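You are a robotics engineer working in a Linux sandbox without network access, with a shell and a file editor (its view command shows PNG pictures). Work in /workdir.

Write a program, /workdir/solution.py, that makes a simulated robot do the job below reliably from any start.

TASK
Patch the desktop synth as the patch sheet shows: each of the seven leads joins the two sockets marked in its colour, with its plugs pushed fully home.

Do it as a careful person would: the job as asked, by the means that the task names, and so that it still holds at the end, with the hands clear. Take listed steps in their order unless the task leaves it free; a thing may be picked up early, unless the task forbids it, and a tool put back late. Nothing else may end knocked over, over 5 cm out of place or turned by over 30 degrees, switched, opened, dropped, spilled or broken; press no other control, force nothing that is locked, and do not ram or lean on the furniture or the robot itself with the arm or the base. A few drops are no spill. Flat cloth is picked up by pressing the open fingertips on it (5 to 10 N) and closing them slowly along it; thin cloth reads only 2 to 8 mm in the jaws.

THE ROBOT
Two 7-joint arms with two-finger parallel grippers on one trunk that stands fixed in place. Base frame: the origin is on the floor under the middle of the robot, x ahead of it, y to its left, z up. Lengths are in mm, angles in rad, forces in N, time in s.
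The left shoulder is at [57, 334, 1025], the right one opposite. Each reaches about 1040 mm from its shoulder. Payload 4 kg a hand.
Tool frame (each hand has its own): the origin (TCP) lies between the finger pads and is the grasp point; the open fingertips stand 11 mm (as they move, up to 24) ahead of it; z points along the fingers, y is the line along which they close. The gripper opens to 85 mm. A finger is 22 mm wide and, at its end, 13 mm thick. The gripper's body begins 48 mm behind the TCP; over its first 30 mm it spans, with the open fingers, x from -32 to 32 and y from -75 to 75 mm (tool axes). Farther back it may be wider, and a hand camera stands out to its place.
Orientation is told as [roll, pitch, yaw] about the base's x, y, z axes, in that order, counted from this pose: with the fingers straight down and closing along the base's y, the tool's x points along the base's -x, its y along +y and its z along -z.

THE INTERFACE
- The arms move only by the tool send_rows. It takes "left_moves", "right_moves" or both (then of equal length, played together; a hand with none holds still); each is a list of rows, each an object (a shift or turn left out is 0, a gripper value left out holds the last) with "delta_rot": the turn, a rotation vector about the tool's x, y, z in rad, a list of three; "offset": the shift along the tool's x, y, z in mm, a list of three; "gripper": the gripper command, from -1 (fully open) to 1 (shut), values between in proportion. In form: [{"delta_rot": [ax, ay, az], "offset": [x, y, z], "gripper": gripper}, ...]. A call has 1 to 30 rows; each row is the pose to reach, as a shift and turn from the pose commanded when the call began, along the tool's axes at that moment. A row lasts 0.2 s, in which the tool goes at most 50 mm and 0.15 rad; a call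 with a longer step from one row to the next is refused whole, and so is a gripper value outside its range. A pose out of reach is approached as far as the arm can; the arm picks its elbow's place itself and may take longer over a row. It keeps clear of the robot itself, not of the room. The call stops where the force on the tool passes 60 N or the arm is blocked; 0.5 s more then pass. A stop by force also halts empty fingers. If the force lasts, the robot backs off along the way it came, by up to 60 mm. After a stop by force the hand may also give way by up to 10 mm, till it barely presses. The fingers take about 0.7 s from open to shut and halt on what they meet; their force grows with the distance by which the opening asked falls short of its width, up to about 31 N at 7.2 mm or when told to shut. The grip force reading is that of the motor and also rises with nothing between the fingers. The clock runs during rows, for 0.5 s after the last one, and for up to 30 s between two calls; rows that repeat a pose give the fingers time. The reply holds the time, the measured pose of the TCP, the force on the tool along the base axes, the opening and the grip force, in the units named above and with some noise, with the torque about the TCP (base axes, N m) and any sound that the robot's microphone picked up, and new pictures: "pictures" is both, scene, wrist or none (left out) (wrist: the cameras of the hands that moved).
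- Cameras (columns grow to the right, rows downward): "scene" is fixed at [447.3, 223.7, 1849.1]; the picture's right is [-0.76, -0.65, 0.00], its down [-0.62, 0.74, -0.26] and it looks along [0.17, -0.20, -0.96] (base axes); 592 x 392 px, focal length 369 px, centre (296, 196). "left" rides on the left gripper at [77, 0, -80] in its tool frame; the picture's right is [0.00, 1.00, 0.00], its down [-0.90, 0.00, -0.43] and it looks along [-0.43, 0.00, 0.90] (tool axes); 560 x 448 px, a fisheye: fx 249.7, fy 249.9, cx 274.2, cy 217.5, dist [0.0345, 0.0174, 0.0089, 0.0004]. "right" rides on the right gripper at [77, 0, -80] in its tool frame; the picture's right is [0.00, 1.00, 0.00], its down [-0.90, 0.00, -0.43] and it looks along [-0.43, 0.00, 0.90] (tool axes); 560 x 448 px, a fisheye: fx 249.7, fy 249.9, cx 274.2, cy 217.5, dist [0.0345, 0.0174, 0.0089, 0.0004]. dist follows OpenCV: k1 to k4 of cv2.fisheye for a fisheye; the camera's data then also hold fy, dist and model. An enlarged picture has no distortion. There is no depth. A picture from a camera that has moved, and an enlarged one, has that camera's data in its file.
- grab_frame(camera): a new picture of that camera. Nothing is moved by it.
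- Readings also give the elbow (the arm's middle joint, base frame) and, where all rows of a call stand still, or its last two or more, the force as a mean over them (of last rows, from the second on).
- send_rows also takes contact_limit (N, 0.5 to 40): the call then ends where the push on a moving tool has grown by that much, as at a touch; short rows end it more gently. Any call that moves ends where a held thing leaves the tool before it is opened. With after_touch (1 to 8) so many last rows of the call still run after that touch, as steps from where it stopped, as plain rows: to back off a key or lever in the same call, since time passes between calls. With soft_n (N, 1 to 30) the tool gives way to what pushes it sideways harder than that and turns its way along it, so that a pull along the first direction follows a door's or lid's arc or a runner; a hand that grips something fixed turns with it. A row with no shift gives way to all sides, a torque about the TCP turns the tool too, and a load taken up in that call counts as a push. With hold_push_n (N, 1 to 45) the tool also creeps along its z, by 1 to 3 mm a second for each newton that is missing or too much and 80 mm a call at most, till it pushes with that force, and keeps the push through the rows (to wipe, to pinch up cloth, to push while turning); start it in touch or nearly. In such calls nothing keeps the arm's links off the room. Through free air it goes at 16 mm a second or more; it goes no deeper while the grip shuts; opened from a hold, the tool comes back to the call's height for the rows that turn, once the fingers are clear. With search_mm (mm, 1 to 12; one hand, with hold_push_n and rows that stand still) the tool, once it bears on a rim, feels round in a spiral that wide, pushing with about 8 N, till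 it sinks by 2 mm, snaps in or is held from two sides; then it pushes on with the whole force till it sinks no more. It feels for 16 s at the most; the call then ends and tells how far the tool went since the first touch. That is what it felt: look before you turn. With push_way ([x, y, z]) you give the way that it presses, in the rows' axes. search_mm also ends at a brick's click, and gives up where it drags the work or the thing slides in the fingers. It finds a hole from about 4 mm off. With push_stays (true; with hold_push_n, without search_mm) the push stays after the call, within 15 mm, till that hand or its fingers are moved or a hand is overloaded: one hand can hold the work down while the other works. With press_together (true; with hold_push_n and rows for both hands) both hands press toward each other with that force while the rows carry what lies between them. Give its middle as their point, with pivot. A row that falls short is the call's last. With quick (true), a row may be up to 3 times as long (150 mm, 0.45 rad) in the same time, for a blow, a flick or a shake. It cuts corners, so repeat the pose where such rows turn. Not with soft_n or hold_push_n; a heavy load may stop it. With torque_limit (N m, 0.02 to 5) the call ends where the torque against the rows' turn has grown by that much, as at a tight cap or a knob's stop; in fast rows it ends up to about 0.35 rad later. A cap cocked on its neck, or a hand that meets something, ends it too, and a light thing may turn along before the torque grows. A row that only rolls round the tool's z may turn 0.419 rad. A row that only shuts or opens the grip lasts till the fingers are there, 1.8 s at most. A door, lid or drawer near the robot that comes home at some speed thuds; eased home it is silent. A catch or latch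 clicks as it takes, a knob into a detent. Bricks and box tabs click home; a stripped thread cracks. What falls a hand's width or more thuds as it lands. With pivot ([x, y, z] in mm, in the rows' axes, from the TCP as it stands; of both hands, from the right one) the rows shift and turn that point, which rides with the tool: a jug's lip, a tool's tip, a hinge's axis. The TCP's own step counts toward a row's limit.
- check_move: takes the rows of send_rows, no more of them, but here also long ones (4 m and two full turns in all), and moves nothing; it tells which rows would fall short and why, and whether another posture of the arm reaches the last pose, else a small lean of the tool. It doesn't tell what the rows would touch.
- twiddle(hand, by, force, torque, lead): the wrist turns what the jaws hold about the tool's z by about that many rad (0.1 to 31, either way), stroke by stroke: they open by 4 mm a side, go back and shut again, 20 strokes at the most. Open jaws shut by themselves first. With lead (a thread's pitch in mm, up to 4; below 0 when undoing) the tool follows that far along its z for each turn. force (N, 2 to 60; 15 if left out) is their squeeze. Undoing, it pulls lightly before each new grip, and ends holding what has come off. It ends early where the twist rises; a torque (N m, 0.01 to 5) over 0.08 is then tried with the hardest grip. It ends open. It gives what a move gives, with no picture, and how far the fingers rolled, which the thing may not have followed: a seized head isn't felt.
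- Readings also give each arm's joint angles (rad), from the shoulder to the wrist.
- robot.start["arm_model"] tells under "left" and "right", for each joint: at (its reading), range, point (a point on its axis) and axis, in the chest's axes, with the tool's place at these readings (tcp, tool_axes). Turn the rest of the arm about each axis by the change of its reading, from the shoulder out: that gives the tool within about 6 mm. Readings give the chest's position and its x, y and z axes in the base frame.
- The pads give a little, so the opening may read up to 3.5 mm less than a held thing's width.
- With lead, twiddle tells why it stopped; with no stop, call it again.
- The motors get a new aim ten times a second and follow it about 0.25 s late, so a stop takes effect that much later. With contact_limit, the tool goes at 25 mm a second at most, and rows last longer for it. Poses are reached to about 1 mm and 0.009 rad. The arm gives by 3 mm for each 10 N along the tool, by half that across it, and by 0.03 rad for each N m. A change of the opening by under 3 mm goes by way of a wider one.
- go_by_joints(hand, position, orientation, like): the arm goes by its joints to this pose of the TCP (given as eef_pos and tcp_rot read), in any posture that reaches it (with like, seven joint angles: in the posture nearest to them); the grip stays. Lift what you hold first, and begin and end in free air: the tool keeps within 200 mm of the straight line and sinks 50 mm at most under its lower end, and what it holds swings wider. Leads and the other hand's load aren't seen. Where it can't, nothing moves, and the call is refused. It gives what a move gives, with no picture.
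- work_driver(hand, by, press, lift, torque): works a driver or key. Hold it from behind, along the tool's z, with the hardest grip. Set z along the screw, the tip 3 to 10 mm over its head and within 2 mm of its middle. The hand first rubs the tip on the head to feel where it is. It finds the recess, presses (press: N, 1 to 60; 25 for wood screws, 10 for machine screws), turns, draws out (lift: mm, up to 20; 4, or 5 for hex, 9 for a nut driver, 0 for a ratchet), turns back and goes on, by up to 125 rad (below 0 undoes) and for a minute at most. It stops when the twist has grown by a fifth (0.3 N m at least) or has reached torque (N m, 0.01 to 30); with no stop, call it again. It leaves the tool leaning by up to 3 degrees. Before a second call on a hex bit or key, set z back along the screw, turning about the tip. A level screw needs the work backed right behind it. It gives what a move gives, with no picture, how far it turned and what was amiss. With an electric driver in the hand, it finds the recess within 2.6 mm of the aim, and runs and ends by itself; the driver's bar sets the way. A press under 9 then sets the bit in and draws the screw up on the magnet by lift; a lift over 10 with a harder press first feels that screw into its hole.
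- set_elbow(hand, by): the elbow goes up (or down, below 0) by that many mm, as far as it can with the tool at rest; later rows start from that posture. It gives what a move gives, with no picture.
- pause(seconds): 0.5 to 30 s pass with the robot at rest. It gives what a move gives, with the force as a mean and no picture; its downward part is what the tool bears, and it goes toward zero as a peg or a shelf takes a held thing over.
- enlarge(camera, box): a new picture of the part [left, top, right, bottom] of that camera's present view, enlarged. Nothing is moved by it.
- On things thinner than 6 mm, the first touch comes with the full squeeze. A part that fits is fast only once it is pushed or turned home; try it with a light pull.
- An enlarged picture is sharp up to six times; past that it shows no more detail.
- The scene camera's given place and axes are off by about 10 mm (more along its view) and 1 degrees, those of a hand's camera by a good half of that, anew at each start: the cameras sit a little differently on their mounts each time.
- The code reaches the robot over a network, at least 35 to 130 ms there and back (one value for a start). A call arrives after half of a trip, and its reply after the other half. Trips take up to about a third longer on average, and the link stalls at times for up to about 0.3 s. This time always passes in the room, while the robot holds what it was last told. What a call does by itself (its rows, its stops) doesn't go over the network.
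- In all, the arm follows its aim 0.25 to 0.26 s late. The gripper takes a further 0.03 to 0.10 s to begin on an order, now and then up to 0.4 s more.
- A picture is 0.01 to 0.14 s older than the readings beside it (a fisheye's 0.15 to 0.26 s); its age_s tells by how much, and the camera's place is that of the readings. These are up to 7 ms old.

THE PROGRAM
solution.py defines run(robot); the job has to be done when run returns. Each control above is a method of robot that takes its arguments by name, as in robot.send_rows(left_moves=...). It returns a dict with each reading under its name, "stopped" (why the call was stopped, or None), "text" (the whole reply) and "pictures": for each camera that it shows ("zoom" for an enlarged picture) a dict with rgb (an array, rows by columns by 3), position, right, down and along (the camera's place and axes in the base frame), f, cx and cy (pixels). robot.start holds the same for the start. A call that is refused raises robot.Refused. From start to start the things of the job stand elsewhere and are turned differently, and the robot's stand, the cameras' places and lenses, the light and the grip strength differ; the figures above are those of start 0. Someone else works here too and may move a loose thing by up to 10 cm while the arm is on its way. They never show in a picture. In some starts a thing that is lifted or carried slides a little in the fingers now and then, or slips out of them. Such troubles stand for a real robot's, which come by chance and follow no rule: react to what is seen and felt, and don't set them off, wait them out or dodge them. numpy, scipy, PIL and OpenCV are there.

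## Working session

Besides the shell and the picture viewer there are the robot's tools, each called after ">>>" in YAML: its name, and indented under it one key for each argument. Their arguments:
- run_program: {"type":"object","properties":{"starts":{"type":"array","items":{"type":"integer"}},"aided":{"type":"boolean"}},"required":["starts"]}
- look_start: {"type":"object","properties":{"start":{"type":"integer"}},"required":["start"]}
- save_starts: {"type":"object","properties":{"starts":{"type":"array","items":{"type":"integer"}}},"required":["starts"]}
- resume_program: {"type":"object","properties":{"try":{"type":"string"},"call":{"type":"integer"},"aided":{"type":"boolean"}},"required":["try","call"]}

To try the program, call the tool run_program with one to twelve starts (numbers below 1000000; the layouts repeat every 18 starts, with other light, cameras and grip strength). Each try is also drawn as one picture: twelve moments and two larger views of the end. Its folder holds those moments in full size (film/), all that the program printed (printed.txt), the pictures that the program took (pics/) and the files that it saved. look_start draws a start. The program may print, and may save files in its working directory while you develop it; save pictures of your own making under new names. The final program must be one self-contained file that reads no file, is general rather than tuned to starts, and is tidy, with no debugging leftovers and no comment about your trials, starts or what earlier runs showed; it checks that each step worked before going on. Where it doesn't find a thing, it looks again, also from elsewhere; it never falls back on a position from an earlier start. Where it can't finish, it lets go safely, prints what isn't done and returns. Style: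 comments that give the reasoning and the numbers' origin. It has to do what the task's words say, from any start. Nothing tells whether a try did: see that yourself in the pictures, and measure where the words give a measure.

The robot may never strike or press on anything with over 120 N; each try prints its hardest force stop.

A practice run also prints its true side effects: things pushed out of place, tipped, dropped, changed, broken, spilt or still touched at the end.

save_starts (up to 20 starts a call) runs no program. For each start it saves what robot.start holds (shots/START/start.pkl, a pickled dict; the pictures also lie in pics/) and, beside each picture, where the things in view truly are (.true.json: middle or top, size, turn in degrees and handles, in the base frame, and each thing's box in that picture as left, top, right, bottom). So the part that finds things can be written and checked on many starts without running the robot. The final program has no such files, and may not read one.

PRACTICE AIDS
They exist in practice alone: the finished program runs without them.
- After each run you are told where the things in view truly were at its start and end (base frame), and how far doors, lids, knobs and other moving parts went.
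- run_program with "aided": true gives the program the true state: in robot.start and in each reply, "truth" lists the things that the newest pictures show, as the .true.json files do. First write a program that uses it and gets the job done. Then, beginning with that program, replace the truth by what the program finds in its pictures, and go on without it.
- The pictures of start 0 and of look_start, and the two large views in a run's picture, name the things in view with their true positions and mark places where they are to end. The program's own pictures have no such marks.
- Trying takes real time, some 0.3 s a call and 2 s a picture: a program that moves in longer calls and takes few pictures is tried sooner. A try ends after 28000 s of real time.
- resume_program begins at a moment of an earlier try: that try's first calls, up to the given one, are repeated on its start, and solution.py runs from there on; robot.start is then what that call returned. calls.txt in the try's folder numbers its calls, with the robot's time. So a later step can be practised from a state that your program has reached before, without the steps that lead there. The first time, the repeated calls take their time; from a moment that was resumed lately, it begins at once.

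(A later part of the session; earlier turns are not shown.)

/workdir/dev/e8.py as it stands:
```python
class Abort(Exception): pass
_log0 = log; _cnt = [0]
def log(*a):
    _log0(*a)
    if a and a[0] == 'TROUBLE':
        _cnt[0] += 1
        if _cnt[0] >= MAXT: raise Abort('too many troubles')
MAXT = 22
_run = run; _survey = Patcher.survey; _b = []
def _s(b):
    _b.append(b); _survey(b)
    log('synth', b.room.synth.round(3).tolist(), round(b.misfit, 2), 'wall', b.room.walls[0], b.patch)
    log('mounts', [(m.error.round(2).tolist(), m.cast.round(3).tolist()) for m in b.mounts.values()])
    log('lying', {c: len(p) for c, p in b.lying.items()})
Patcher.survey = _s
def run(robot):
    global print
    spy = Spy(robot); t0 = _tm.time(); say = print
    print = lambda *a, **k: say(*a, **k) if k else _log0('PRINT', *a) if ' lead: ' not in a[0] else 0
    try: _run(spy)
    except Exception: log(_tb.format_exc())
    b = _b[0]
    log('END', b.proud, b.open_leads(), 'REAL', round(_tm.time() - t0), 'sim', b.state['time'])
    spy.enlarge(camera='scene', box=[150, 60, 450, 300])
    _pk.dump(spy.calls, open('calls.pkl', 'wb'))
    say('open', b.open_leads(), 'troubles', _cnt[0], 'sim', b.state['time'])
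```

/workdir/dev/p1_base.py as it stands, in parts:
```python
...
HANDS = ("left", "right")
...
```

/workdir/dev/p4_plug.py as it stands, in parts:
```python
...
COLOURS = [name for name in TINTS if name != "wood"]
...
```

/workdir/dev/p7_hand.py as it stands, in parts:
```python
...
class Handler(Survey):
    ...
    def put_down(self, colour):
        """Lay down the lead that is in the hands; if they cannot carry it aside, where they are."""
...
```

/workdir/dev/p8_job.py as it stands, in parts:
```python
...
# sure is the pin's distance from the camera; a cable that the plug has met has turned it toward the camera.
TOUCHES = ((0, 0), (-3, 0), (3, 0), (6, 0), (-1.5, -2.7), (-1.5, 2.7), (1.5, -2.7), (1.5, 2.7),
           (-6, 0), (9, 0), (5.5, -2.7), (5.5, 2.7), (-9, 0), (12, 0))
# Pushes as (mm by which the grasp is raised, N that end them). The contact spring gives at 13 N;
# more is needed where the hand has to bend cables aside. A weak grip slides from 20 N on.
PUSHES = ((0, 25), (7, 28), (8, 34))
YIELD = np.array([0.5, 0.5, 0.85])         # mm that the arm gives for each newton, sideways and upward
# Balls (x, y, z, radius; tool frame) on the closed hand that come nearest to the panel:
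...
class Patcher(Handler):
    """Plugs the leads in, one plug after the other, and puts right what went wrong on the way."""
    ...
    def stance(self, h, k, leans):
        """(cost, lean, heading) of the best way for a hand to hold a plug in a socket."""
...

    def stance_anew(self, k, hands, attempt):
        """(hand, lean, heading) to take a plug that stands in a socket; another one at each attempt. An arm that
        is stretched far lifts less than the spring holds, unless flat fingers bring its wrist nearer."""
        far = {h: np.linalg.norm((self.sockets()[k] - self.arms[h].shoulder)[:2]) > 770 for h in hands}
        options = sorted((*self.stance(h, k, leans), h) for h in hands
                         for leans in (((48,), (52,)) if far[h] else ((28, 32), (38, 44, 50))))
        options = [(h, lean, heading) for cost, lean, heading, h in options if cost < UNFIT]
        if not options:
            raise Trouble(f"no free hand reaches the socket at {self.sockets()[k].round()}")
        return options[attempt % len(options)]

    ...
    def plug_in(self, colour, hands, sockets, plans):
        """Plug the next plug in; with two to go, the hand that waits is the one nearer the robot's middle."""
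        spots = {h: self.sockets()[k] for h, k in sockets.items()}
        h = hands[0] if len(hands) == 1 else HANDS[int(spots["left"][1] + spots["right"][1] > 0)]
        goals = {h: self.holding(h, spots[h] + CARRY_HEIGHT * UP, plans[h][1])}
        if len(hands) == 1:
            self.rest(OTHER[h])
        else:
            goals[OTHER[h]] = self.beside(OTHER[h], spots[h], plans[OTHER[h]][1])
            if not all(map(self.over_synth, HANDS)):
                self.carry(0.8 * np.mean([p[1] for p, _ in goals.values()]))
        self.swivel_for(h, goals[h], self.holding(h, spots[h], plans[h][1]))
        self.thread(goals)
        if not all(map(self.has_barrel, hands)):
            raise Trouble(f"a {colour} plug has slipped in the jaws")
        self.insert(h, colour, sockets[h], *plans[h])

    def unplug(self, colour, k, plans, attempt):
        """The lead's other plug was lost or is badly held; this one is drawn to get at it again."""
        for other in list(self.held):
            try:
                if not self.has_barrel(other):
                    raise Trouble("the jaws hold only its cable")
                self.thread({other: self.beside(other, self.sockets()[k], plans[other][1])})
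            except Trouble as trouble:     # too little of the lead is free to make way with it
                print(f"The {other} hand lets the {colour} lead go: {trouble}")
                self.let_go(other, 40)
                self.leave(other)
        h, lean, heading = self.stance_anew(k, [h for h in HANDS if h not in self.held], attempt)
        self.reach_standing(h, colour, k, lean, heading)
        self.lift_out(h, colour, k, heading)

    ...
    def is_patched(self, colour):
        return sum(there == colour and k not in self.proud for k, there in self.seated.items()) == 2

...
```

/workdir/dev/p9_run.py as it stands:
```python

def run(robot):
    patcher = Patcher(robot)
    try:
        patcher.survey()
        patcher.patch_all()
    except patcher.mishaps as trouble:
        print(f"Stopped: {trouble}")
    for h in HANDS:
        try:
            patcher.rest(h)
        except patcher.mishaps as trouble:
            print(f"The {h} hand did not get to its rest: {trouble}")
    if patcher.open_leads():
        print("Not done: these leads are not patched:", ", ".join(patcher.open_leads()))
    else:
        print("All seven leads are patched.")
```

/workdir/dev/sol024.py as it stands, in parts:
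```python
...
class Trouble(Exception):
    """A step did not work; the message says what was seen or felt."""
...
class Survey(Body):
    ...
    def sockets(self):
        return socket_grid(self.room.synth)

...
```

```bash
cd /workdir && python - <<'E'
f='dev/p8_job.py'
s=open(f).read()
a=s.index("TOUCHES = ("); b=s.index("# Pushes as (mm")
s=s[:a]+'''TOUCHES = ((0, 0), (-3, 0), (3, 0), (-6, 0), (6, 0), (-1.5, -2.7), (-1.5, 2.7), (1.5, -2.7), (1.5, 2.7),
           (9, 0), (-5, -1.5), (-5, 1.5), (5, -2), (5, 2), (-9, 0), (12, 0))
'''+s[b:]
a=s.index("    def stance_anew(self"); b=s.index("        options = [(h, lean, heading) for cost")
s=s[:a]+'''    def stretch(self, h, k):
        return np.linalg.norm((self.sockets()[k] - self.arms[h].shoulder)[:2])

    def stance_anew(self, k, hands, attempt):
        """(hand, lean, heading) to take a plug that stands in a socket; another one at each attempt."""
        options = sorted((*self.stance(h, k, leans), h) for h in hands if self.stretch(h, k) < PULL_STRETCH[1]
                         for leans in (((28, 32), (38, 44, 50)) if self.stretch(h, k) < PULL_STRETCH[0]
                                       else ((48,), (52,))))
'''+s[b:]
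s=s.replace('''YIELD = np.array(''','''# An arm that is stretched farther from its shoulder (mm, level) lifts less than the spring holds:
# with steep fingers, and with flat ones, which bring the wrist nearer.
PULL_STRETCH = (770, 850)
YIELD = np.array(''')
s=s.replace('''this one is drawn to get at it again."""
''','''this one is drawn to get at it again."""
        if all(self.stretch(h, k) >= PULL_STRETCH[1] for h in HANDS if h not in self.held):
            self.put_down(colour)
''')
s=s.replace('''with two to go, the hand that waits is the one nearer the robot's middle."""''','''with two to go, the hand that has to reach across goes first."""''')
open(f,'w').write(s)
E
cat > dev/e17.py <<'E'
# four leads only; the hold of the last plug of orange and blue is given up once (dev only)
_F = {'done': set()}
_enter = Patcher.enter
def _en(b, h, aim, heading):
    if len(b.held) == 1 and b.colour in ('orange', 'blue') and b.colour not in _F['done']:
        _F['done'].add(b.colour); log('INJECT', b.colour, h)
        b.held[h].score = 0.0; raise Trouble('injected: hold given up')
    return _enter(b, h, aim, heading)
Patcher.enter = _en
_order = Patcher.lead_order
def _lo(b):
    _F['order'] = [c for c in _order(b) if c in ('yellow', 'green', 'orange', 'blue')]; return _F['order']
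Patcher.lead_order = _lo
Patcher.open_leads = lambda b: [c for c in _F.get('order', COLOURS) if not b.is_patched(c)]
E
dev/b.sh p7_hand.py p8_job.py p9_run.py dbg.py e17.py e8.py && python dev/k1.py 0 2>&1 | tail -3
```

```text
0 [ 700. -156.] t 698 [] ['TROUBLE orange injected: hold given up t 340.5', 'TROUBLE blue injected: hold given up t 565.4']
     yl:38/-40 yr:38/40 gl:39/-40 gr:38/47 ol:39/-47 ol:38/-47 or:38/44 bl:38/-45 bl:40/-45 br:38/37
     {'grasp_standing': 0.26, 'grip': -0.02, 'leave': 0.27, 'nudge': 0.26, 'put_down': -0.02}
```

>>> run_program:
  starts: [301,373,289,307]
  aided: true

```text
start 301: the program ran to its end; ended at 2499 s after 1327 calls; force stops 0; side effects: none; picture: runs/028_start301/film.png
truly, at the start (base frame, mm): red synth lead middle [676.0, 163.0, 743.0]; red synth plug middle [576.0, 157.0, 747.0], turned -119.0 degrees; red synth plug middle [583.0, 201.0, 747.0], turned 94.0 degrees; yellow synth lead middle [603.0, -248.0, 754.0]; yellow synth plug middle [576.0, -195.0, 747.0], turned 104.0 degrees; yellow synth plug middle [620.0, -192.0, 747.0], turned 54.0 degrees; white synth lead middle [817.0, -449.0, 743.0]; white synth plug middle [722.0, -480.0, 747.0], turned -119.0 degrees; white synth plug middle [717.0, -436.0, 747.0], turned 135.0 degrees; green synth lead middle [649.0, -318.0, 745.0]; green synth plug middle [576.0, -301.0, 747.0], turned -97.0 degrees; green synth plug middle [575.0, -257.0, 747.0], turned 92.0 degrees; blue synth lead middle [786.0, 298.0, 743.0]; blue synth plug middle [701.0, 245.0, 747.0], turned -91.0 degrees; blue synth plug middle [687.0, 286.0, 747.0], turned 127.0 degrees; orange synth lead middle [696.0, -499.0, 743.0]
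truly, at the end (base frame, mm): red synth lead middle [676.0, 163.0, 743.0]; red synth plug middle [576.0, 157.0, 747.0], turned -119.0 degrees; red synth plug middle [583.0, 201.0, 747.0], turned 94.0 degrees; yellow synth lead middle [734.0, -110.0, 842.0]; yellow synth plug middle [697.0, -131.0, 803.0], turned 72.0 degrees; yellow synth plug middle [737.0, -47.0, 803.0], turned 5.0 degrees; white synth lead middle [817.0, -446.0, 743.0]; white synth plug middle [721.0, -462.0, 747.0], turned -93.0 degrees; white synth plug middle [717.0, -436.0, 747.0], turned 122.0 degrees; green synth lead middle [744.0, -90.0, 877.0]; green synth plug middle [694.0, -91.0, 803.0], turned 151.0 degrees; green synth plug middle [743.0, -128.0, 803.0], turned 157.0 degrees; blue synth lead middle [748.0, -491.0, 768.0]; blue synth plug middle [750.0, -578.0, 748.0], turned 35.0 degrees; blue synth plug middle [758.0, -484.0, 747.0], turned -107.0 degrees; orange synth lead middle [749.0, -291.0, 837.0]
open ['blue'] troubles 22 sim 2498.4

start 373: the program ran to its end; ended at 1419 s after 735 calls; force stops 0; side effects: none; picture: runs/028_start373/film.png
truly, at the start (base frame, mm): red synth lead middle [676.0, 163.0, 743.0]; red synth plug middle [576.0, 157.0, 747.0], turned -119.0 degrees; red synth plug middle [583.0, 201.0, 747.0], turned 94.0 degrees; yellow synth lead middle [603.0, -248.0, 754.0]; yellow synth plug middle [576.0, -195.0, 747.0], turned 104.0 degrees; yellow synth plug middle [620.0, -192.0, 747.0], turned 54.0 degrees; white synth lead middle [817.0, -449.0, 743.0]; white synth plug middle [722.0, -480.0, 747.0], turned -119.0 degrees; white synth plug middle [717.0, -436.0, 747.0], turned 135.0 degrees; green synth lead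 middle [649.0, -318.0, 745.0]; green synth plug middle [576.0, -301.0, 747.0], turned -97.0 degrees; green synth plug middle [575.0, -257.0, 747.0], turned 92.0 degrees; blue synth lead middle [786.0, 298.0, 743.0]; blue synth plug middle [701.0, 245.0, 747.0], turned -91.0 degrees; blue synth plug middle [687.0, 286.0, 747.0], turned 127.0 degrees; orange synth lead middle [696.0, -499.0, 743.0]
truly, at the end (base frame, mm): red synth lead middle [676.0, 163.0, 743.0]; red synth plug middle [576.0, 157.0, 747.0], turned -119.0 degrees; red synth plug middle [583.0, 201.0, 747.0], turned 94.0 degrees; yellow synth lead middle [734.0, -113.0, 850.0]; yellow synth plug middle [697.0, -131.0, 803.0], turned 68.0 degrees; yellow synth plug middle [737.0, -48.0, 803.0], turned 60.0 degrees; white synth lead middle [817.0, -448.0, 743.0]; white synth plug middle [721.0, -474.0, 747.0], turned -125.0 degrees; white synth plug middle [717.0, -436.0, 747.0], turned -173.0 degrees; green synth lead middle [752.0, -98.0, 863.0]; green synth plug middle [743.0, -128.0, 803.0], turned 73.0 degrees; green synth plug middle [695.0, -91.0, 803.0], turned -88.0 degrees; blue synth lead middle [751.0, -250.0, 840.0]; blue synth plug middle [749.0, -207.0, 803.0], turned 103.0 degrees; blue synth plug middle [706.0, -251.0, 803.0], turned -124.0 degrees; orange synth lead middle [724.0, -250.0, 832.0]
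open [] troubles 7 sim 1418.9

start 289: the program ran to its end; ended at 1176 s after 581 calls; force stops 0; side effects: none; picture: runs/028_start289/film.png
truly, at the start (base frame, mm): red synth lead middle [734.0, 156.0, 743.0]; red synth plug middle [635.0, 144.0, 747.0], turned -115.0 degrees; red synth plug middle [639.0, 187.0, 747.0], turned 98.0 degrees; yellow synth lead middle [612.0, -104.0, 743.0]; yellow synth plug middle [566.0, -15.0, 747.0], turned -180.0 degrees; yellow synth plug middle [608.0, -4.0, 747.0], turned 74.0 degrees; white synth lead middle [673.0, -447.0, 743.0]; white synth plug middle [583.0, -491.0, 747.0], turned -99.0 degrees; white synth plug middle [573.0, -449.0, 747.0], turned 141.0 degrees; green synth lead middle [685.0, -361.0, 743.0]; green synth plug middle [586.0, -379.0, 747.0], turned -114.0 degrees; green synth plug middle [588.0, -335.0, 747.0], turned 126.0 degrees; blue synth lead middle [679.0, 289.0, 743.0]; blue synth plug middle [593.0, 239.0, 747.0], turned -93.0 degrees; blue synth plug middle [580.0, 281.0, 747.0], turned 125.0 degrees; orange synth lead middle [728.0, -629.0, 743.0]
truly, at the end (base frame, mm): red synth lead middle [734.0, 156.0, 743.0]; red synth plug middle [635.0, 144.0, 747.0], turned -115.0 degrees; red synth plug middle [639.0, 187.0, 747.0], turned 98.0 degrees; yellow synth lead middle [706.0, -73.0, 870.0]; yellow synth plug middle [731.0, -50.0, 803.0], turned -126.0 degrees; yellow synth plug middle [682.0, -129.0, 803.0], turned 131.0 degrees; white synth lead middle [673.0, -447.0, 743.0]; white synth plug middle [583.0, -491.0, 747.0], turned -94.0 degrees; white synth plug middle [573.0, -449.0, 747.0], turned 141.0 degrees; green synth lead middle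 [738.0, -82.0, 858.0]; green synth plug middle [728.0, -130.0, 803.0], turned 127.0 degrees; green synth plug middle [684.0, -88.0, 803.0], turned -54.0 degrees; blue synth lead middle [720.0, -244.0, 878.0]; blue synth plug middle [725.0, -210.0, 803.0], turned 166.0 degrees; blue synth plug middle [678.0, -248.0, 803.0], turned -114.0 degrees; orange synth lead middle [723.0, -301.0, 869.0]
open [] troubles 4 sim 1175.9

start 307: the program ran to its end; ended at 1182 s after 570 calls; force stops 0; side effects: none; picture: runs/028_start307/film.png
truly, at the start (base frame, mm): red synth lead middle [734.0, 156.0, 743.0]; red synth plug middle [635.0, 144.0, 747.0], turned -115.0 degrees; red synth plug middle [639.0, 187.0, 747.0], turned 98.0 degrees; yellow synth lead middle [612.0, -104.0, 743.0]; yellow synth plug middle [566.0, -15.0, 747.0], turned -180.0 degrees; yellow synth plug middle [608.0, -4.0, 747.0], turned 74.0 degrees; white synth lead middle [673.0, -447.0, 743.0]; white synth plug middle [583.0, -491.0, 747.0], turned -99.0 degrees; white synth plug middle [573.0, -449.0, 747.0], turned 141.0 degrees; green synth lead middle [685.0, -361.0, 743.0]; green synth plug middle [586.0, -379.0, 747.0], turned -114.0 degrees; green synth plug middle [588.0, -335.0, 747.0], turned 126.0 degrees; blue synth lead middle [679.0, 289.0, 743.0]; blue synth plug middle [593.0, 239.0, 747.0], turned -93.0 degrees; blue synth plug middle [580.0, 281.0, 747.0], turned 125.0 degrees; orange synth lead middle [728.0, -629.0, 743.0]
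truly, at the end (base frame, mm): red synth lead middle [734.0, 156.0, 743.0]; red synth plug middle [635.0, 144.0, 747.0], turned -115.0 degrees; red synth plug middle [639.0, 187.0, 747.0], turned 98.0 degrees; yellow synth lead middle [696.0, -73.0, 875.0]; yellow synth plug middle [731.0, -50.0, 803.0], turned -136.0 degrees; yellow synth plug middle [682.0, -128.0, 803.0], turned 138.0 degrees; white synth lead middle [673.0, -447.0, 743.0]; white synth plug middle [583.0, -491.0, 747.0], turned -92.0 degrees; white synth plug middle [573.0, -449.0, 747.0], turned 141.0 degrees; green synth lead middle [736.0, -85.0, 872.0]; green synth plug middle [728.0, -130.0, 803.0], turned 125.0 degrees; green synth plug middle [683.0, -89.0, 803.0], turned -53.0 degrees; blue synth lead middle [726.0, -246.0, 871.0]; blue synth plug middle [725.0, -210.0, 803.0], turned 149.0 degrees; blue synth plug middle [678.0, -248.0, 803.0], turned -121.0 degrees; orange synth lead middle [723.0, -300.0, 872.0]
open [] troubles 4 sim 1182.1
```

```bash
cd /workdir; for s in 301 373 289 307; do echo "=== $s"; grep -E 'LEAD|INJECT|pulled|TROUBLE|  entered|SYNTH|pushed|PRINT|INSPECT|LOST|END|Error' runs/028_start$s/log.txt | cut -c1-130; done
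```

```text
=== 301
LEAD yellow {'left': 1, 'right': 11} t 107.9
TROUBLE yellow the right fingers met something beside the yellow plug t 140.3
TROUBLE yellow the yellow plug has slid in the left jaws t 255.5
  entered 0 0 [1.8, -1.3, 19.3] [0.0, -2.2, 2.9] 0.0
  pushed left yellow 0 [-2.4, 0.3, 13.9] snap True pitch 39 heading -39
  entered 0 0 [1.1, 0.1, 17.6] [1.6, 1.4, 2.4] 0.0
  pushed right yellow 0 [-2.4, -2.0, 17.1] snap True pitch 39 heading 40
LEAD green {'left': 10, 'right': 3} t 386.1
  entered 0 0 [-1.0, 0.4, 20.6] [-1.2, -1.4, 0.2] -0.4
  pushed left green 1.0 [-1.3, 0.3, 14.8] snap True pitch 38 heading -39
  entered 0 0 [0.3, -0.1, 18.0] [1.5, 0.0, 2.7] -0.3
  pushed right green 0 [-0.9, -0.1, 15.2] snap True pitch 37 heading 47
LEAD orange {'left': 6, 'right': 15} t 552.8
  entered 0 0 [-0.3, 0.8, 30.8] [0.2, -0.3, 0.0] -0.7
  entered -3 0 [-1.9, 3.3, 31.0] [0.0, 0.1, 0.3] -0.7
  entered 3 0 [2.3, -2.8, 31.1] [-0.4, -0.4, 2.1] -0.7
  entered -6 0 [-4.6, 3.5, 31.1] [0.6, -0.8, 0.6] -0.7
  entered 6 0 [4.1, -4.2, 31.2] [0.0, 0.3, 1.1] -0.7
  entered -1.5 -2.7 [-2.4, -1.8, 29.9] [0.9, 1.1, 1.1] -0.7
  entered -1.5 2.7 [0.7, 2.9, 31.0] [0.1, 0.1, 0.9] -0.7
  entered 1.5 -2.7 [-1.1, -4.6, 31.0] [0.5, 0.5, 0.5] -0.7
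  entered 1.5 2.7 [3.9, -0.1, 30.9] [0.5, -0.1, 0.4] -0.7
  entered 9 0 [7.0, -5.0, 31.0] [2.0, -0.7, 1.1] -0.7
  entered -5 -1.5 [-5.4, 2.1, 31.0] [0.5, -0.8, 0.0] -0.7
  entered -5 1.5 [-3.5, 3.7, 31.0] [0.0, -0.3, 0.2] -0.7
  entered 5 -2 [1.5, -4.4, 31.0] [0.3, -0.4, 0.3] -0.7
  entered 5 2 [4.9, -2.8, 31.0] [0.1, 0.2, 1.5] -0.7
  entered -9 0 [-6.6, 4.9, 30.9] [-0.3, -1.0, 0.8] -0.7
  entered 12 0 [8.2, -8.9, 31.2] [0.7, 0.0, 1.5] -0.7
TROUBLE orange the orange plug did not go into its socket t 729.9
  entered 0 0 [0.2, -1.0, 20.0] [-1.6, 0.8, 2.9] -0.7
  pushed left orange 1.0 [-1.4, 0.8, 11.2] snap True pitch 49 heading -45
INJECT orange right
TROUBLE orange injected: hold given up t 791.2
  pulled -31.4 13.5 [-0.1, 0.7, 0.0] 
TROUBLE orange the dangling orange plug moves away from the left hand t 901.9
TROUBLE orange the orange plug hung too far askew to be held well t 1077.4
TROUBLE orange the orange plug hung too far askew to be held well t 1213.3
TROUBLE orange the dangling orange plug does not keep still t 1250.4
TROUBLE orange the orange plug hung too far askew to be held well t 1304.5
TROUBLE orange the dangling orange plug moves away from the left hand t 1387.6
TROUBLE orange the dangling orange plug moves away from the left hand t 1443.7
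LEAD blue {'left': 5, 'right': 14} t 1468.0
  entered 0 0 [-1.2, 0.3, 21.7] [-0.6, -1.6, 0.7] -0.8
  pushed left blue 0.9 [-2.3, 1.4, 15.0] snap True pitch 38 heading -43
INJECT blue right
TROUBLE blue injected: hold given up t 1622.9
  pulled -30.8 13.6 [-0.2, -0.5, 0.3] T[654, -257, 770]/39 T[749, -205, 864]/1
TROUBLE blue the dangling blue plug moves away from the left hand t 1732.1
TROUBLE blue the dangling blue plug moves away from the left hand t 1794.8
TROUBLE blue the blue plug hung too far askew to be held well t 1853.1
TROUBLE blue the blue plug hung too far askew to be held well t 1899.1
TROUBLE blue the dangling blue plug moves away from the left hand t 1979.2
TROUBLE blue the dangling blue plug moves away from the left hand t 2034.0
TROUBLE blue the blue plug hung too far askew to be held well t 2054.2
TROUBLE blue the dangling blue plug moves away from the left hand t 2128.7
INSPECT doubts set() proud [] set() gone [] {'snap': 6, 'pop': 0}
LEAD orange {'left': 6, 'right': 15} t 2179.2
  entered 0 0 [-1.2, -0.9, 27.7] [-0.6, 0.7, 0.7] -0.9
  entered -3 0 [-1.5, 1.6, 27.5] [-0.2, -1.1, 0.8] -0.9
  entered 3 0 [2.5, -3.6, 27.7] [0.8, -0.1, -0.1] -0.9
  entered -6 0 [-4.5, 4.1, 27.1] [0.1, 0.0, 0.9] -0.9
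  entered 6 0 [2.8, -5.5, 27.9] [-0.2, 0.0, -0.5] -0.9
  entered -1.5 -2.7 [-2.2, -0.6, 27.8] [-0.5, -0.1, 0.2] -0.9
  entered -1.5 2.7 [-0.2, 1.6, 27.9] [-0.6, 0.2, 0.4] -0.9
  entered 1.5 -2.7 [-1.2, -3.8, 28.0] [1.5, 0.6, 1.4] -0.9
  entered 1.5 2.7 [2.4, 0.6, 28.3] [0.2, -0.3, 0.8] -0.9
  entered 9 0 [6.4, -8.1, 28.0] [0.6, -0.4, 0.0] -0.9
  entered -5 -1.5 [-5.5, 0.8, 28.0] [-0.5, 0.1, 1.5] -0.9
  entered -5 1.5 [-2.8, 4.5, 26.4] [-0.4, -1.4, 1.4] -0.9
  entered 5 -2 [2.5, -7.0, 28.1] [0.1, 0.6, 1.2] -0.9
  entered 5 2 [4.8, -2.6, 28.2] [-0.6, 0.2, -0.5] -0.9
  entered -9 0 [-6.8, 4.5, 27.9] [0.2, 0.1, 0.9] -0.9
  entered 12 0 [8.4, -8.5, 28.2] [0.0, 0.9, 1.2] -0.9
TROUBLE orange the orange plug did not go into its socket t 2398.0
  entered 0 0 [-0.0, 0.7, 20.4] [0.2, 1.2, 2.6] -0.9
  pushed left orange 0 [-1.8, 1.9, 14.2] snap True pitch 41 heading -45
  entered 0 0 [0.3, -1.1, 21.7] [1.2, -2.2, -1.5] -0.6
  pushed right orange 0 [0.3, -0.1, 14.4] snap True pitch 33 heading 44
LEAD blue {'left': 5, 'right': 14} t 2487.4
TROUBLE blue no plug of the lead can be grasped where it lies t 2498.4
    log('TROUBLE', colour, str(trouble)[:110], 't', self.state['time'])
END set() ['blue'] REAL 4959 sim 2498.4
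=== 373
LEAD yellow {'left': 1, 'right': 11} t 105.2
TROUBLE yellow the right fingers met something beside the yellow plug t 137.4
  entered 0 0 [-1.8, 0.9, 21.6] [-0.4, 1.9, 5.2] 0.0
  pushed left yellow 0.8 [-1.5, 1.1, 18.1] snap True pitch 46 heading -35
  entered 0 0 [2.0, 2.4, 18.0] [1.7, 1.7, 2.6] 0.0
  pushed right yellow 0 [-1.5, 0.8, 16.2] snap True pitch 38 heading 40
LEAD green {'left': 10, 'right': 3} t 327.6
TROUBLE green the dangling green plug moves away from the right hand t 434.5
  entered 0 0 [-1.1, -0.3, 21.7] [0.3, -1.4, -0.5] 0.2
  pushed left green 1.8 [0.7, -0.1, 16.2] snap True pitch 50 heading -44
  entered 0 0 [-0.3, 0.8, 20.7] [4.1, 2.3, 1.8] 0.3
  pushed right green 0 [-2.5, -1.0, 17.6] snap True pitch 40 heading 47
LEAD orange {'left': 6, 'right': 15} t 529.3
  entered 0 0 [-0.3, 0.6, 22.1] [-1.0, -1.1, 0.0] 0.0
  pushed left orange 1.9 [-1.0, -0.4, 16.2] snap True pitch 49 heading -45
INJECT orange right
TROUBLE orange injected: hold given up t 676.6
  pulled -30.2 13.5 [-0.4, -0.5, -1.0] 
TROUBLE orange the orange plug hung too far askew to be held well t 782.8
TROUBLE orange two pictures of the dangling orange plug disagree t 902.6
TROUBLE orange the dangling orange plug moves away from the left hand t 951.0
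  entered 0 0 [-0.1, 0.5, 29.4] [-0.1, -0.3, 0.5] -0.3
  entered -3 0 [-0.2, 1.6, 22.7] [-0.8, -0.8, -0.4] -0.3
  pushed left orange 1.6 [-1.0, 1.0, 13.1] snap True pitch 51 heading -45
  entered 0 0 [-0.4, 0.8, 18.6] [-0.2, 0.8, 2.4] 0.1
  pushed right orange 0 [-2.1, -0.3, 17.0] snap True pitch 38 heading 44
LEAD blue {'left': 5, 'right': 14} t 1078.4
  entered 0 0 [2.4, -1.8, 20.0] [2.5, -1.3, 2.4] 0.0
  pushed left blue 1.3 [-1.7, 1.9, 12.9] snap True pitch 38 heading -43
INJECT blue right
TROUBLE blue injected: hold given up t 1217.5
  pulled -27.0 14.1 [-0.7, 1.3, -0.2] T[663, -232, 764]/54 T[749, -208, 860]/1
  entered 0 0 [-1.1, 0.4, 21.1] [0.6, -0.9, 0.0] 0.2
  pushed left blue 1.7 [-2.4, 1.4, 14.5] snap True pitch 38 heading -43
  entered 0 0 [-0.1, 0.0, 22.1] [3.3, -0.7, 0.2] 0.4
  pushed right blue 0 [-0.9, -0.8, 25.0] snap True pitch 38 heading 37
INSPECT doubts set() proud [1] set() gone [] {'snap': 10, 'pop': 0}
PRINT All seven leads are patched.
END set() [] REAL 2663 sim 1418.9
=== 289
LEAD yellow {'left': 1, 'right': 11} t 94.0
  entered 0 0 [0.8, -1.4, 22.9] [2.4, -0.4, -1.4] 0.0
  pushed left yellow 0 [-1.5, 0.4, 14.4] snap True pitch 38 heading -40
  entered 0 0 [0.8, -0.2, 27.5] [-0.7, -0.7, 1.3] 0.0
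  entered -3 0 [-2.0, -1.3, 27.6] [1.0, 0.8, 0.6] 0.0
  entered 3 0 [1.7, 3.2, 28.7] [-1.1, -0.2, 0.5] 0.0
  entered -6 0 [-5.5, -3.1, 29.0] [0.2, 0.7, -0.3] 0.0
  entered 6 0 [4.9, 1.4, 28.7] [0.1, -0.6, 0.5] 0.0
  entered -1.5 -2.7 [0.9, -3.0, 28.8] [-0.7, 0.6, 0.3] 0.0
  entered -1.5 2.7 [-1.4, 0.2, 18.8] [2.3, -0.3, 1.3] 0.0
  pushed right yellow 0 [-1.3, -0.6, 14.6] snap True pitch 40 heading 40
LEAD green {'left': 10, 'right': 3} t 289.4
  entered 0 0 [0.7, 0.4, 21.9] [0.7, -0.8, 1.5] 0.0
  pushed left green 0.4 [-0.7, 0.3, 18.1] snap True pitch 38 heading -39
  entered 0 0 [0.8, 1.2, 18.6] [1.8, 2.0, 2.8] 0.1
  pushed right green 0 [-3.0, -1.7, 25.7] snap True pitch 38 heading 47
LEAD orange {'left': 6, 'right': 15} t 456.4
  entered 0 0 [-0.3, -1.1, 29.7] [-0.4, 0.8, 0.6] 0.0
  entered -3 0 [-1.0, 1.2, 20.1] [1.2, -0.2, 0.8] 0.0
  pushed left orange 0.7 [-0.5, 1.6, 12.9] snap True pitch 41 heading -46
INJECT orange right
TROUBLE orange injected: hold given up t 610.6
  pulled -28.8 13.9 [-0.6, -0.1, -0.4] 
  entered 0 0 [-0.6, 1.0, 19.9] [1.7, 0.9, 0.2] 0.3
  pushed left orange 0.6 [-1.0, 0.0, 11.4] snap True pitch 42 heading -46
  entered 0 0 [1.3, 0.6, 19.5] [1.2, -2.7, 1.7] 0.2
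  pushed right orange 0 [-4.1, -0.3, 18.5] snap True pitch 39 heading 44
LEAD blue {'left': 5, 'right': 14} t 763.4
  entered 0 0 [1.6, 0.2, 22.7] [0.0, -0.7, -1.0] 0.5
  pushed left blue 0.3 [-0.2, 0.2, 11.6] snap True pitch 38 heading -44
INJECT blue right
TROUBLE blue injected: hold given up t 908.5
  pulled -26.0 13.6 [0.2, 0.1, 0.2] T[622, -241, 765]/51 T[725, -210, 859]/1
TROUBLE blue the blue plug hung too far askew to be held well t 994.8
TROUBLE blue the dangling blue plug does not keep still t 1027.2
  entered 0 0 [-0.8, 0.7, 19.3] [-1.9, 1.3, 3.6] 0.6
  pushed left blue 0 [-1.5, 3.1, 14.7] snap True pitch 52 heading -44
  entered 0 0 [-0.4, 1.0, 17.7] [0.8, -0.4, -0.1] 0.1
  pushed right blue 0 [0.3, -0.6, 19.8] snap True pitch 38 heading 38
INSPECT doubts set() proud [] set() gone [3] {'snap': 10, 'pop': 0}
PRINT All seven leads are patched.
END set() [] REAL 2198 sim 1175.9
=== 307
LEAD yellow {'left': 1, 'right': 11} t 110.3
  entered 0 0 [0.1, 0.5, 19.8] [0.7, 1.1, 0.4] 0.0
  pushed left yellow 0 [-1.0, 1.3, 12.5] snap True pitch 38 heading -40
  entered 0 0 [0.9, 0.7, 18.3] [-0.3, 2.6, 2.2] 0.0
  pushed right yellow 0 [-1.6, -0.6, 16.7] snap True pitch 41 heading 40
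LEAD green {'left': 10, 'right': 3} t 279.9
  entered 0 0 [0.4, 0.1, 19.3] [1.2, -0.7, -0.6] 0.5
  pushed left green 0.1 [-2.7, 1.7, 14.3] snap True pitch 38 heading -39
  entered 0 0 [1.0, 0.6, 19.1] [2.5, -0.1, 3.9] 0.5
  pushed right green 0 [-0.4, -0.2, 22.0] snap True pitch 38 heading 47
LEAD orange {'left': 6, 'right': 15} t 448.0
  entered 0 0 [-0.9, -0.2, 17.5] [-0.1, -2.6, -0.7] 0.4
  pushed left orange 0 [-0.1, 0.7, 11.6] snap True pitch 41 heading -46
INJECT orange right
TROUBLE orange injected: hold given up t 590.1
  pulled -29.2 14.1 [-0.4, -0.1, -1.0] 
  entered 0 0 [-0.5, 0.3, 21.4] [0.3, 0.1, 0.5] 0.2
  pushed left orange 0.8 [-0.6, 1.1, 14.8] snap True pitch 41 heading -46
  entered 0 0 [0.5, 0.8, 22.7] [1.5, 0.7, -0.1] 0.0
  pushed right orange 0 [-2.1, -0.1, 15.2] snap True pitch 38 heading 44
LEAD blue {'left': 5, 'right': 14} t 740.9
  entered 0 0 [-0.4, -0.8, 21.3] [0.7, 0.2, 0.2] 0.0
  pushed left blue 0.7 [-3.8, 2.3, 14.1] snap True pitch 38 heading -44
INJECT blue right
TROUBLE blue injected: hold given up t 893.3
  pulled -26.5 13.9 [0.3, -0.6, -0.4] T[618, -252, 764]/52 T[726, -210, 860]/1
TROUBLE blue the blue plug hung too far askew to be held well t 997.5
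TROUBLE blue the dangling blue plug moves away from the left hand t 1049.9
  entered 0 0 [-0.1, 0.2, 19.9] [0.1, -1.1, 0.3] -0.0
  pushed left blue 0.8 [-1.2, 0.8, 16.1] snap True pitch 45 heading -44
  entered 0 0 [0.2, -0.4, 17.7] [-0.7, 0.0, 1.8] 0.0
  pushed right blue 0 [-3.5, -1.6, 19.7] snap True pitch 38 heading 38
INSPECT doubts set() proud [] set() gone [] {'snap': 10, 'pop': 0}
PRINT All seven leads are patched.
END set() [] REAL 2195 sim 1182.1
```

```bash
cd /workdir && f=runs/028_start301/log.txt; n=$(grep -n 'did not go into' $f | cut -d: -f1); for k in $n; do a=$(head -$k $f | grep -n '  in hand' | tail -1 | cut -d: -f1); sed -n "$((a-3)),$((a+14))p" $f | cut -c1-290; echo ...; sed -n "$((k-3)),$((k+14))p" $f | cut -c1-290; echo ======; done
```

```text
#324 send_rows t=648.1 {'contact_limit': 5} | l [746.0, -239.7, 943.3] F[0.1, 0.1, 0.1] w13.8 q[0.82, 1.04, 0.46, 0.87, -0.92, 0.52, -2.47] e[312, 67, 1232] | r [729.1, -369.5, 943.3] F[0.1, 0.3, 0.3] w13.8 q[-0.1, 0.76, 0.43, 1.4, -1.18, 1.06, -1.36] e[348, -365, 1328]
#325 enlarge t= {'camera': 'left', 'box': [172, 0, 388, 346]}
  rings [[1.123, 0.306], [1.251, -0.096], [1.295, -0.363], [0.759, -0.217], [0.827, -0.575]] [0.0]
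  in hand left [24.4, -0.0, 30.8] 49 -> [([0.1, -3.5, 0.1], 0.87), ([0.1, -3.5, 0.1], 0.87), ([0.1, -3.5, 0.1], 0.87), ([0.1, -3.6, 0.1], 0.8), ([4.1, -2.9, 0.2], 0.69)] 0 
#326 send_rows t=654.7 {'contact_limit': 8} | l [747.7, -242.2, 870.5] F[-0.5, 0.9, -0.8] w13.8 q[0.79, 1.13, 0.35, 0.92, -0.98, 0.38, -2.35] e[331, 62, 1203]
#327 send_rows t=655.6  | l [747.4, -239.8, 868.0] F[0.0, 0.1, 0.1] w13.8 q[0.78, 1.13, 0.33, 0.93, -0.99, 0.37, -2.32] e[334, 66, 1205]
#328 send_rows t=656.4  | l [745.9, -240.7, 868.2] F[0.0, 0.0, 0.3] w13.8 q[0.78, 1.12, 0.33, 0.93, -0.99, 0.37, -2.32] e[333, 69, 1206]
#329 send_rows t=658.1 {'contact_limit': 2.5} | l [746.1, -239.3, 862.9] F[-0.8, 0.4, 0.4] w13.8 q[0.78, 1.13, 0.31, 0.93, -0.99, 0.35, -2.31] e[336, 69, 1205] stopped in row 5 (left hand): the force on the tool changed by as much as was asked; the commanded pose now lies on the row's line
   sunk [-0.7, 0.8, 29.5] [-0.8, 0.4, 0.4] 
#330 send_rows t=659.9 {'contact_limit': 7} | l [746.4, -239.2, 864.2] F[0.2, -0.3, 0.0] w13.8 q[0.78, 1.13, 0.31, 0.94, -0.99, 0.35, -2.3] e[335, 68, 1203] stopped in row 6 (left hand): the force on the tool changed by as much as was asked; the commanded pose now lies on the row's line, a
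   sunk [-0.3, 0.8, 30.8] [0.2, -0.3, 0.0] 
  entered 0 0 [-0.3, 0.8, 30.8] [0.2, -0.3, 0.0] -0.7
#331 send_rows t=660.9  | l [745.4, -242.1, 866.4] F[0.5, 0.5, 0.1] w13.8 q[0.78, 1.13, 0.32, 0.93, -0.99, 0.36, -2.32] e[332, 68, 1203]
#332 send_rows t=661.7  | l [744.3, -237.7, 868.6] F[0.3, 1.0, 0.3] w13.8 q[0.79, 1.11, 0.33, 0.94, -0.98, 0.37, -2.32] e[333, 65, 1207]
#333 send_rows t=664.0 {'contact_limit': 2.5} | l [744.9, -236.9, 864.4] F[0.0, 0.1, 0.3] w13.8 q[0.78, 1.12, 0.32, 0.94, -0.99, 0.36, -2.31] e[334, 67, 1206] stopped in row 9 (left hand): the force on the tool changed by as much as was asked; the commanded pose now lies on the row's line,
   sunk [-1.9, 3.3, 31.0] [0.0, 0.1, 0.3] 
  entered -3 0 [-1.9, 3.3, 31.0] [0.0, 0.1, 0.3] -0.7
#334 send_rows t=664.8  | l [743.9, -239.1, 867.9] F[-0.5, 0.0, 0.0] w13.8 q[0.79, 1.12, 0.34, 0.94, -0.98, 0.37, -2.33] e[331, 64, 1206]
...
#383 send_rows t=729.9 {'contact_limit': 5} | l [746.2, -239.8, 944.7] F[0.1, 0.2, 0.4] w13.8 q[0.81, 1.04, 0.45, 0.87, -0.91, 0.52, -2.47] e[315, 67, 1235]
#384 enlarge t= {'camera': 'left', 'box': [35, 0, 560, 189]}
  synth check left 0.33 7 [0.495, 0.523, 0.0, 0.002] 0.9
TROUBLE orange the orange plug did not go into its socket t 729.9
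#385 pause t=732.0 {'seconds': 0.8}
#386 send_rows t=738.6 {'contact_limit': 5} | l [616.3, -174.0, 974.2] F[-0.7, 0.6, -0.8] w13.8 q[0.54, 0.73, -0.02, 1.38, -1.05, 0.53, -1.7] e[304, 188, 1339] | r [622.7, -311.5, 973.7] F[0.3, 0.8, 0.3] w13.8 q[0.09, 0.41, 0.43, 1.92, -1.27, 0.7, -1.36] e[231, -320, 1409]
#387 send_rows t=745.2 {'contact_limit': 5} | l [746.4, -240.6, 943.1] F[-0.1, 0.3, 0.3] w13.8 q[0.82, 1.05, 0.46, 0.86, -0.9, 0.53, -2.49] e[314, 63, 1232] | r [729.1, -370.9, 942.1] F[0.5, -0.3, -1.4] w13.8 q[-0.12, 0.76, 0.41, 1.39, -1.17, 1.06, -1.35] e[347, -367, 1328]
#388 enlarge t= {'camera': 'left', 'box': [173, 0, 389, 345]}
  rings [[-0.263, 0.644], [-0.238, 0.74], [-0.262, 0.93], [-0.207, 0.646], [-0.228, 0.808]] [0.0]
  in hand left [23.3, 0.1, 31.9] 49 -> [([0.045, 0.208, 0.177], 0.76), ([-0.0, -2.7, 0.4], 0.62), ([0.057, 0.124, 0.193], 0.82), ([0.058, 0.191, 0.174], 0.82), ([4.0, -1.4, 0.3], 0.66)] 2 
#389 send_rows t=751.5 {'contact_limit': 8} | l [745.1, -239.3, 867.3] F[-0.4, 0.3, 0.8] w13.8 q[0.78, 1.12, 0.32, 0.94, -0.97, 0.35, -2.33] e[333, 65, 1207]
#390 send_rows t=752.4  | l [745.9, -240.5, 869.9] F[-0.7, 0.4, -0.4] w13.8 q[0.78, 1.12, 0.32, 0.92, -0.97, 0.38, -2.33] e[336, 70, 1205]
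#391 send_rows t=755.0 {'contact_limit': 2.5} | l [746.4, -241.5, 862.3] F[-1.0, 1.3, 0.1] w13.8 q[0.78, 1.13, 0.32, 0.92, -0.97, 0.37, -2.33] e[337, 66, 1202] stopped in row 10 (left hand): the force on the tool changed by as much as was asked; the commanded pose now lies on the row's lin
   sunk [0.4, -1.8, 28.9] [-1.0, 1.3, 0.1] 
#392 send_rows t=756.6 {'contact_limit': 7} | l [746.1, -240.6, 853.4] F[-1.6, 0.8, 2.9] w13.8 q[0.76, 1.14, 0.29, 0.93, -0.98, 0.35, -2.29] e[342, 67, 1198]
   sunk [0.2, -1.0, 20.0] [-1.6, 0.8, 2.9] 
  entered 0 0 [0.2, -1.0, 20.0] [-1.6, 0.8, 2.9] -0.7
#393 send_rows t=757.6  | l [745.9, -240.4, 850.5] F[0.2, 0.2, 3.6] w13.8 q[0.76, 1.14, 0.27, 0.94, -0.99, 0.33, -2.27] e[342, 69, 1197]
======
#1215 send_rows t=2311.1 {'contact_limit': 5} | l [745.0, -239.6, 947.0] F[0.8, -0.4, -0.1] w14.2 q[0.75, 1.1, 0.32, 0.6, -0.48, 0.76, -2.83] e[339, 79, 1215] | r [731.8, -370.4, 946.3] F[-0.7, -0.4, -1.1] w14.1 q[-0.12, 0.76, 0.32, 1.25, -0.87, 1.04, -1.64] e[350, -370, 1327]
#1216 enlarge t= {'camera': 'left', 'box': [179, 0, 376, 338]}
  rings [[-0.481, 0.095], [-0.77, 0.079], [-0.967, 0.067], [-1.273, 0.083], [-0.851, 0.274], [-1.087, 0.264], [-1.354, 0.24]] [0.0]
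  in hand left [19.7, -0.0, 37.3] 41 -> [([-2.9, -4.2, -0.0], 0.66), ([-2.5, -5.4, 0.0], 0.66), ([-0.2, -1.6, -0.1], 0.69), ([-0.2, -1.7, -0.1], 0.62), ([11.5, -9.2, 0.2], 0.31)] 2 
#1217 send_rows t=2315.8 {'contact_limit': 8} | l [743.7, -240.0, 872.0] F[0.0, 0.2, 0.6] w14.2 q[0.75, 1.16, 0.27, 0.71, -0.52, 0.6, -2.77] e[345, 69, 1194]
#1218 send_rows t=2318.5 {'contact_limit': 2.5} | l [742.5, -239.1, 863.1] F[-0.2, 0.0, 0.0] w14.2 q[0.75, 1.16, 0.27, 0.73, -0.52, 0.57, -2.75] e[346, 71, 1188] stopped in row 10 (left hand): the force on the tool changed by as much as was asked; the commanded pose now lies on the row's l
   sunk [-1.3, -0.4, 27.7] [-0.2, 0.0, 0.0] 
#1219 send_rows t=2320.1 {'contact_limit': 7} | l [742.7, -239.3, 863.1] F[-0.6, 0.7, 0.7] w14.2 q[0.74, 1.16, 0.26, 0.73, -0.53, 0.57, -2.75] e[347, 71, 1190] stopped in row 5 (left hand): the force on the tool changed by as much as was asked; the commanded pose now lies on the row's line
   sunk [-1.2, -0.9, 27.7] [-0.6, 0.7, 0.7] 
  entered 0 0 [-1.2, -0.9, 27.7] [-0.6, 0.7, 0.7] -0.9
#1220 send_rows t=2320.9  | l [742.2, -239.8, 871.3] F[-0.2, -0.1, -0.4] w14.2 q[0.75, 1.16, 0.27, 0.72, -0.52, 0.59, -2.76] e[349, 71, 1191]
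#1221 send_rows t=2321.8  | l [742.4, -236.8, 869.6] F[0.4, -0.3, -0.4] w14.2 q[0.74, 1.16, 0.26, 0.72, -0.52, 0.6, -2.74] e[349, 74, 1191]
#1222 send_rows t=2322.6  | l [741.1, -237.4, 870.3] F[-0.1, -1.0, -0.8] w14.2 q[0.74, 1.15, 0.26, 0.75, -0.53, 0.57, -2.73] e[348, 74, 1198]
#1223 send_rows t=2325.1 {'contact_limit': 2.5} | l [742.2, -236.9, 862.9] F[-0.2, -1.1, 0.8] w14.2 q[0.74, 1.16, 0.25, 0.75, -0.53, 0.56, -2.72] e[347, 74, 1192] stopped in row 9 (left hand): the force on the tool changed by as much as was asked; the commanded pose now lies on the row's l
   sunk [-1.5, 1.6, 27.5] [-0.2, -1.1, 0.8] 
  entered -3 0 [-1.5, 1.6, 27.5] [-0.2, -1.1, 0.8] -0.9
#1224 send_rows t=2325.9  | l [739.4, -236.5, 870.3] F[0.1, 0.6, -1.0] w14.2 q[0.75, 1.14, 0.26, 0.76, -0.53, 0.56, -2.73] e[346, 71, 1200]
#1225 send_rows t=2326.7  | l [746.1, -241.4, 870.9] F[0.4, 0.0, -0.2] w14.2 q[0.75, 1.17, 0.29, 0.69, -0.52, 0.61, -2.77] e[347, 70, 1189]
...
#1274 send_rows t=2398.0 {'contact_limit': 5} | l [745.2, -240.3, 946.9] F[0.5, -1.5, 0.0] w14.2 q[0.75, 1.11, 0.35, 0.58, -0.52, 0.79, -2.83] e[339, 77, 1211]
#1275 enlarge t= {'camera': 'left', 'box': [49, 0, 560, 210]}
  synth check left 0.35 8 [-0.473, 0.581, 0.0, -0.005] 1.3
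TROUBLE orange the orange plug did not go into its socket t 2398.0
#1276 pause t=2399.8 {'seconds': 0.8}
#1277 send_rows t=2406.4 {'contact_limit': 5} | l [616.2, -171.1, 974.8] F[0.0, 0.4, -0.3] w14.2 q[0.54, 0.74, -0.06, 1.25, -0.63, 0.62, -2.11] e[307, 186, 1333] | r [625.2, -307.1, 976.8] F[0.2, 0.7, -0.2] w14.1 q[0.12, 0.41, 0.38, 1.77, -0.86, 0.72, -1.81] e[231, -314, 1407]
#1278 send_rows t=2412.9 {'contact_limit': 5} | l [746.1, -237.8, 946.7] F[0.2, 0.0, -0.6] w14.2 q[0.74, 1.11, 0.35, 0.59, -0.53, 0.79, -2.81] e[343, 77, 1211] | r [730.5, -370.2, 943.5] F[0.2, -0.2, 0.3] w14.1 q[-0.12, 0.76, 0.31, 1.26, -0.87, 1.04, -1.63] e[346, -365, 1331]
#1279 enlarge t= {'camera': 'left', 'box': [179, 0, 376, 339]}
  rings [[0.032, -0.095], [-0.187, -0.515], [-0.375, -0.978], [-0.607, -1.345], [-0.766, -0.394], [-0.965, -0.85], [-1.189, -1.259]] [0.0]
  in hand left [19.0, -0.1, 37.2] 41 -> [([-1.6, -5.8, 0.3], 0.6), ([-1.5, -6.1, 0.3], 0.67), ([-0.6, -8.3, 0.2], 0.66), ([0.489, -0.166, 0.024], 0.68), ([2.3, -4.3, 0.2], 0.51)] 2 
#1280 send_rows t=2418.1 {'contact_limit': 8} | l [741.1, -239.8, 867.8] F[-0.2, -0.2, 0.3] w14.2 q[0.76, 1.16, 0.3, 0.73, -0.56, 0.59, -2.74] e[343, 68, 1191]
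#1281 send_rows t=2418.9  | l [739.0, -236.6, 868.7] F[-0.8, 0.3, -0.5] w14.2 q[0.76, 1.15, 0.3, 0.76, -0.56, 0.58, -2.73] e[340, 70, 1194]
#1282 send_rows t=2419.7  | l [741.5, -236.5, 870.2] F[-0.3, 0.4, 0.0] w14.2 q[0.75, 1.15, 0.29, 0.73, -0.57, 0.6, -2.72] e[348, 69, 1192]
#1283 send_rows t=2422.2 {'contact_limit': 2.5} | l [740.4, -236.7, 862.2] F[0.0, 0.1, 0.2] w14.2 q[0.75, 1.16, 0.29, 0.74, -0.57, 0.59, -2.71] e[347, 68, 1191] stopped in row 9 (left hand): the force on the tool changed by as much as was asked; the commanded pose now lies on the row's lin
   sunk [-0.8, -0.1, 28.2] [0.0, 0.1, 0.2] 
#1284 send_rows t=2423.8 {'contact_limit': 7} | l [741.1, -235.9, 854.4] F[0.2, 1.2, 2.6] w14.2 q[0.75, 1.17, 0.28, 0.75, -0.57, 0.56, -2.7] e[349, 68, 1189]
   sunk [-0.0, 0.7, 20.4] [0.2, 1.2, 2.6] 
  entered 0 0 [-0.0, 0.7, 20.4] [0.2, 1.2, 2.6] -0.9
======
```

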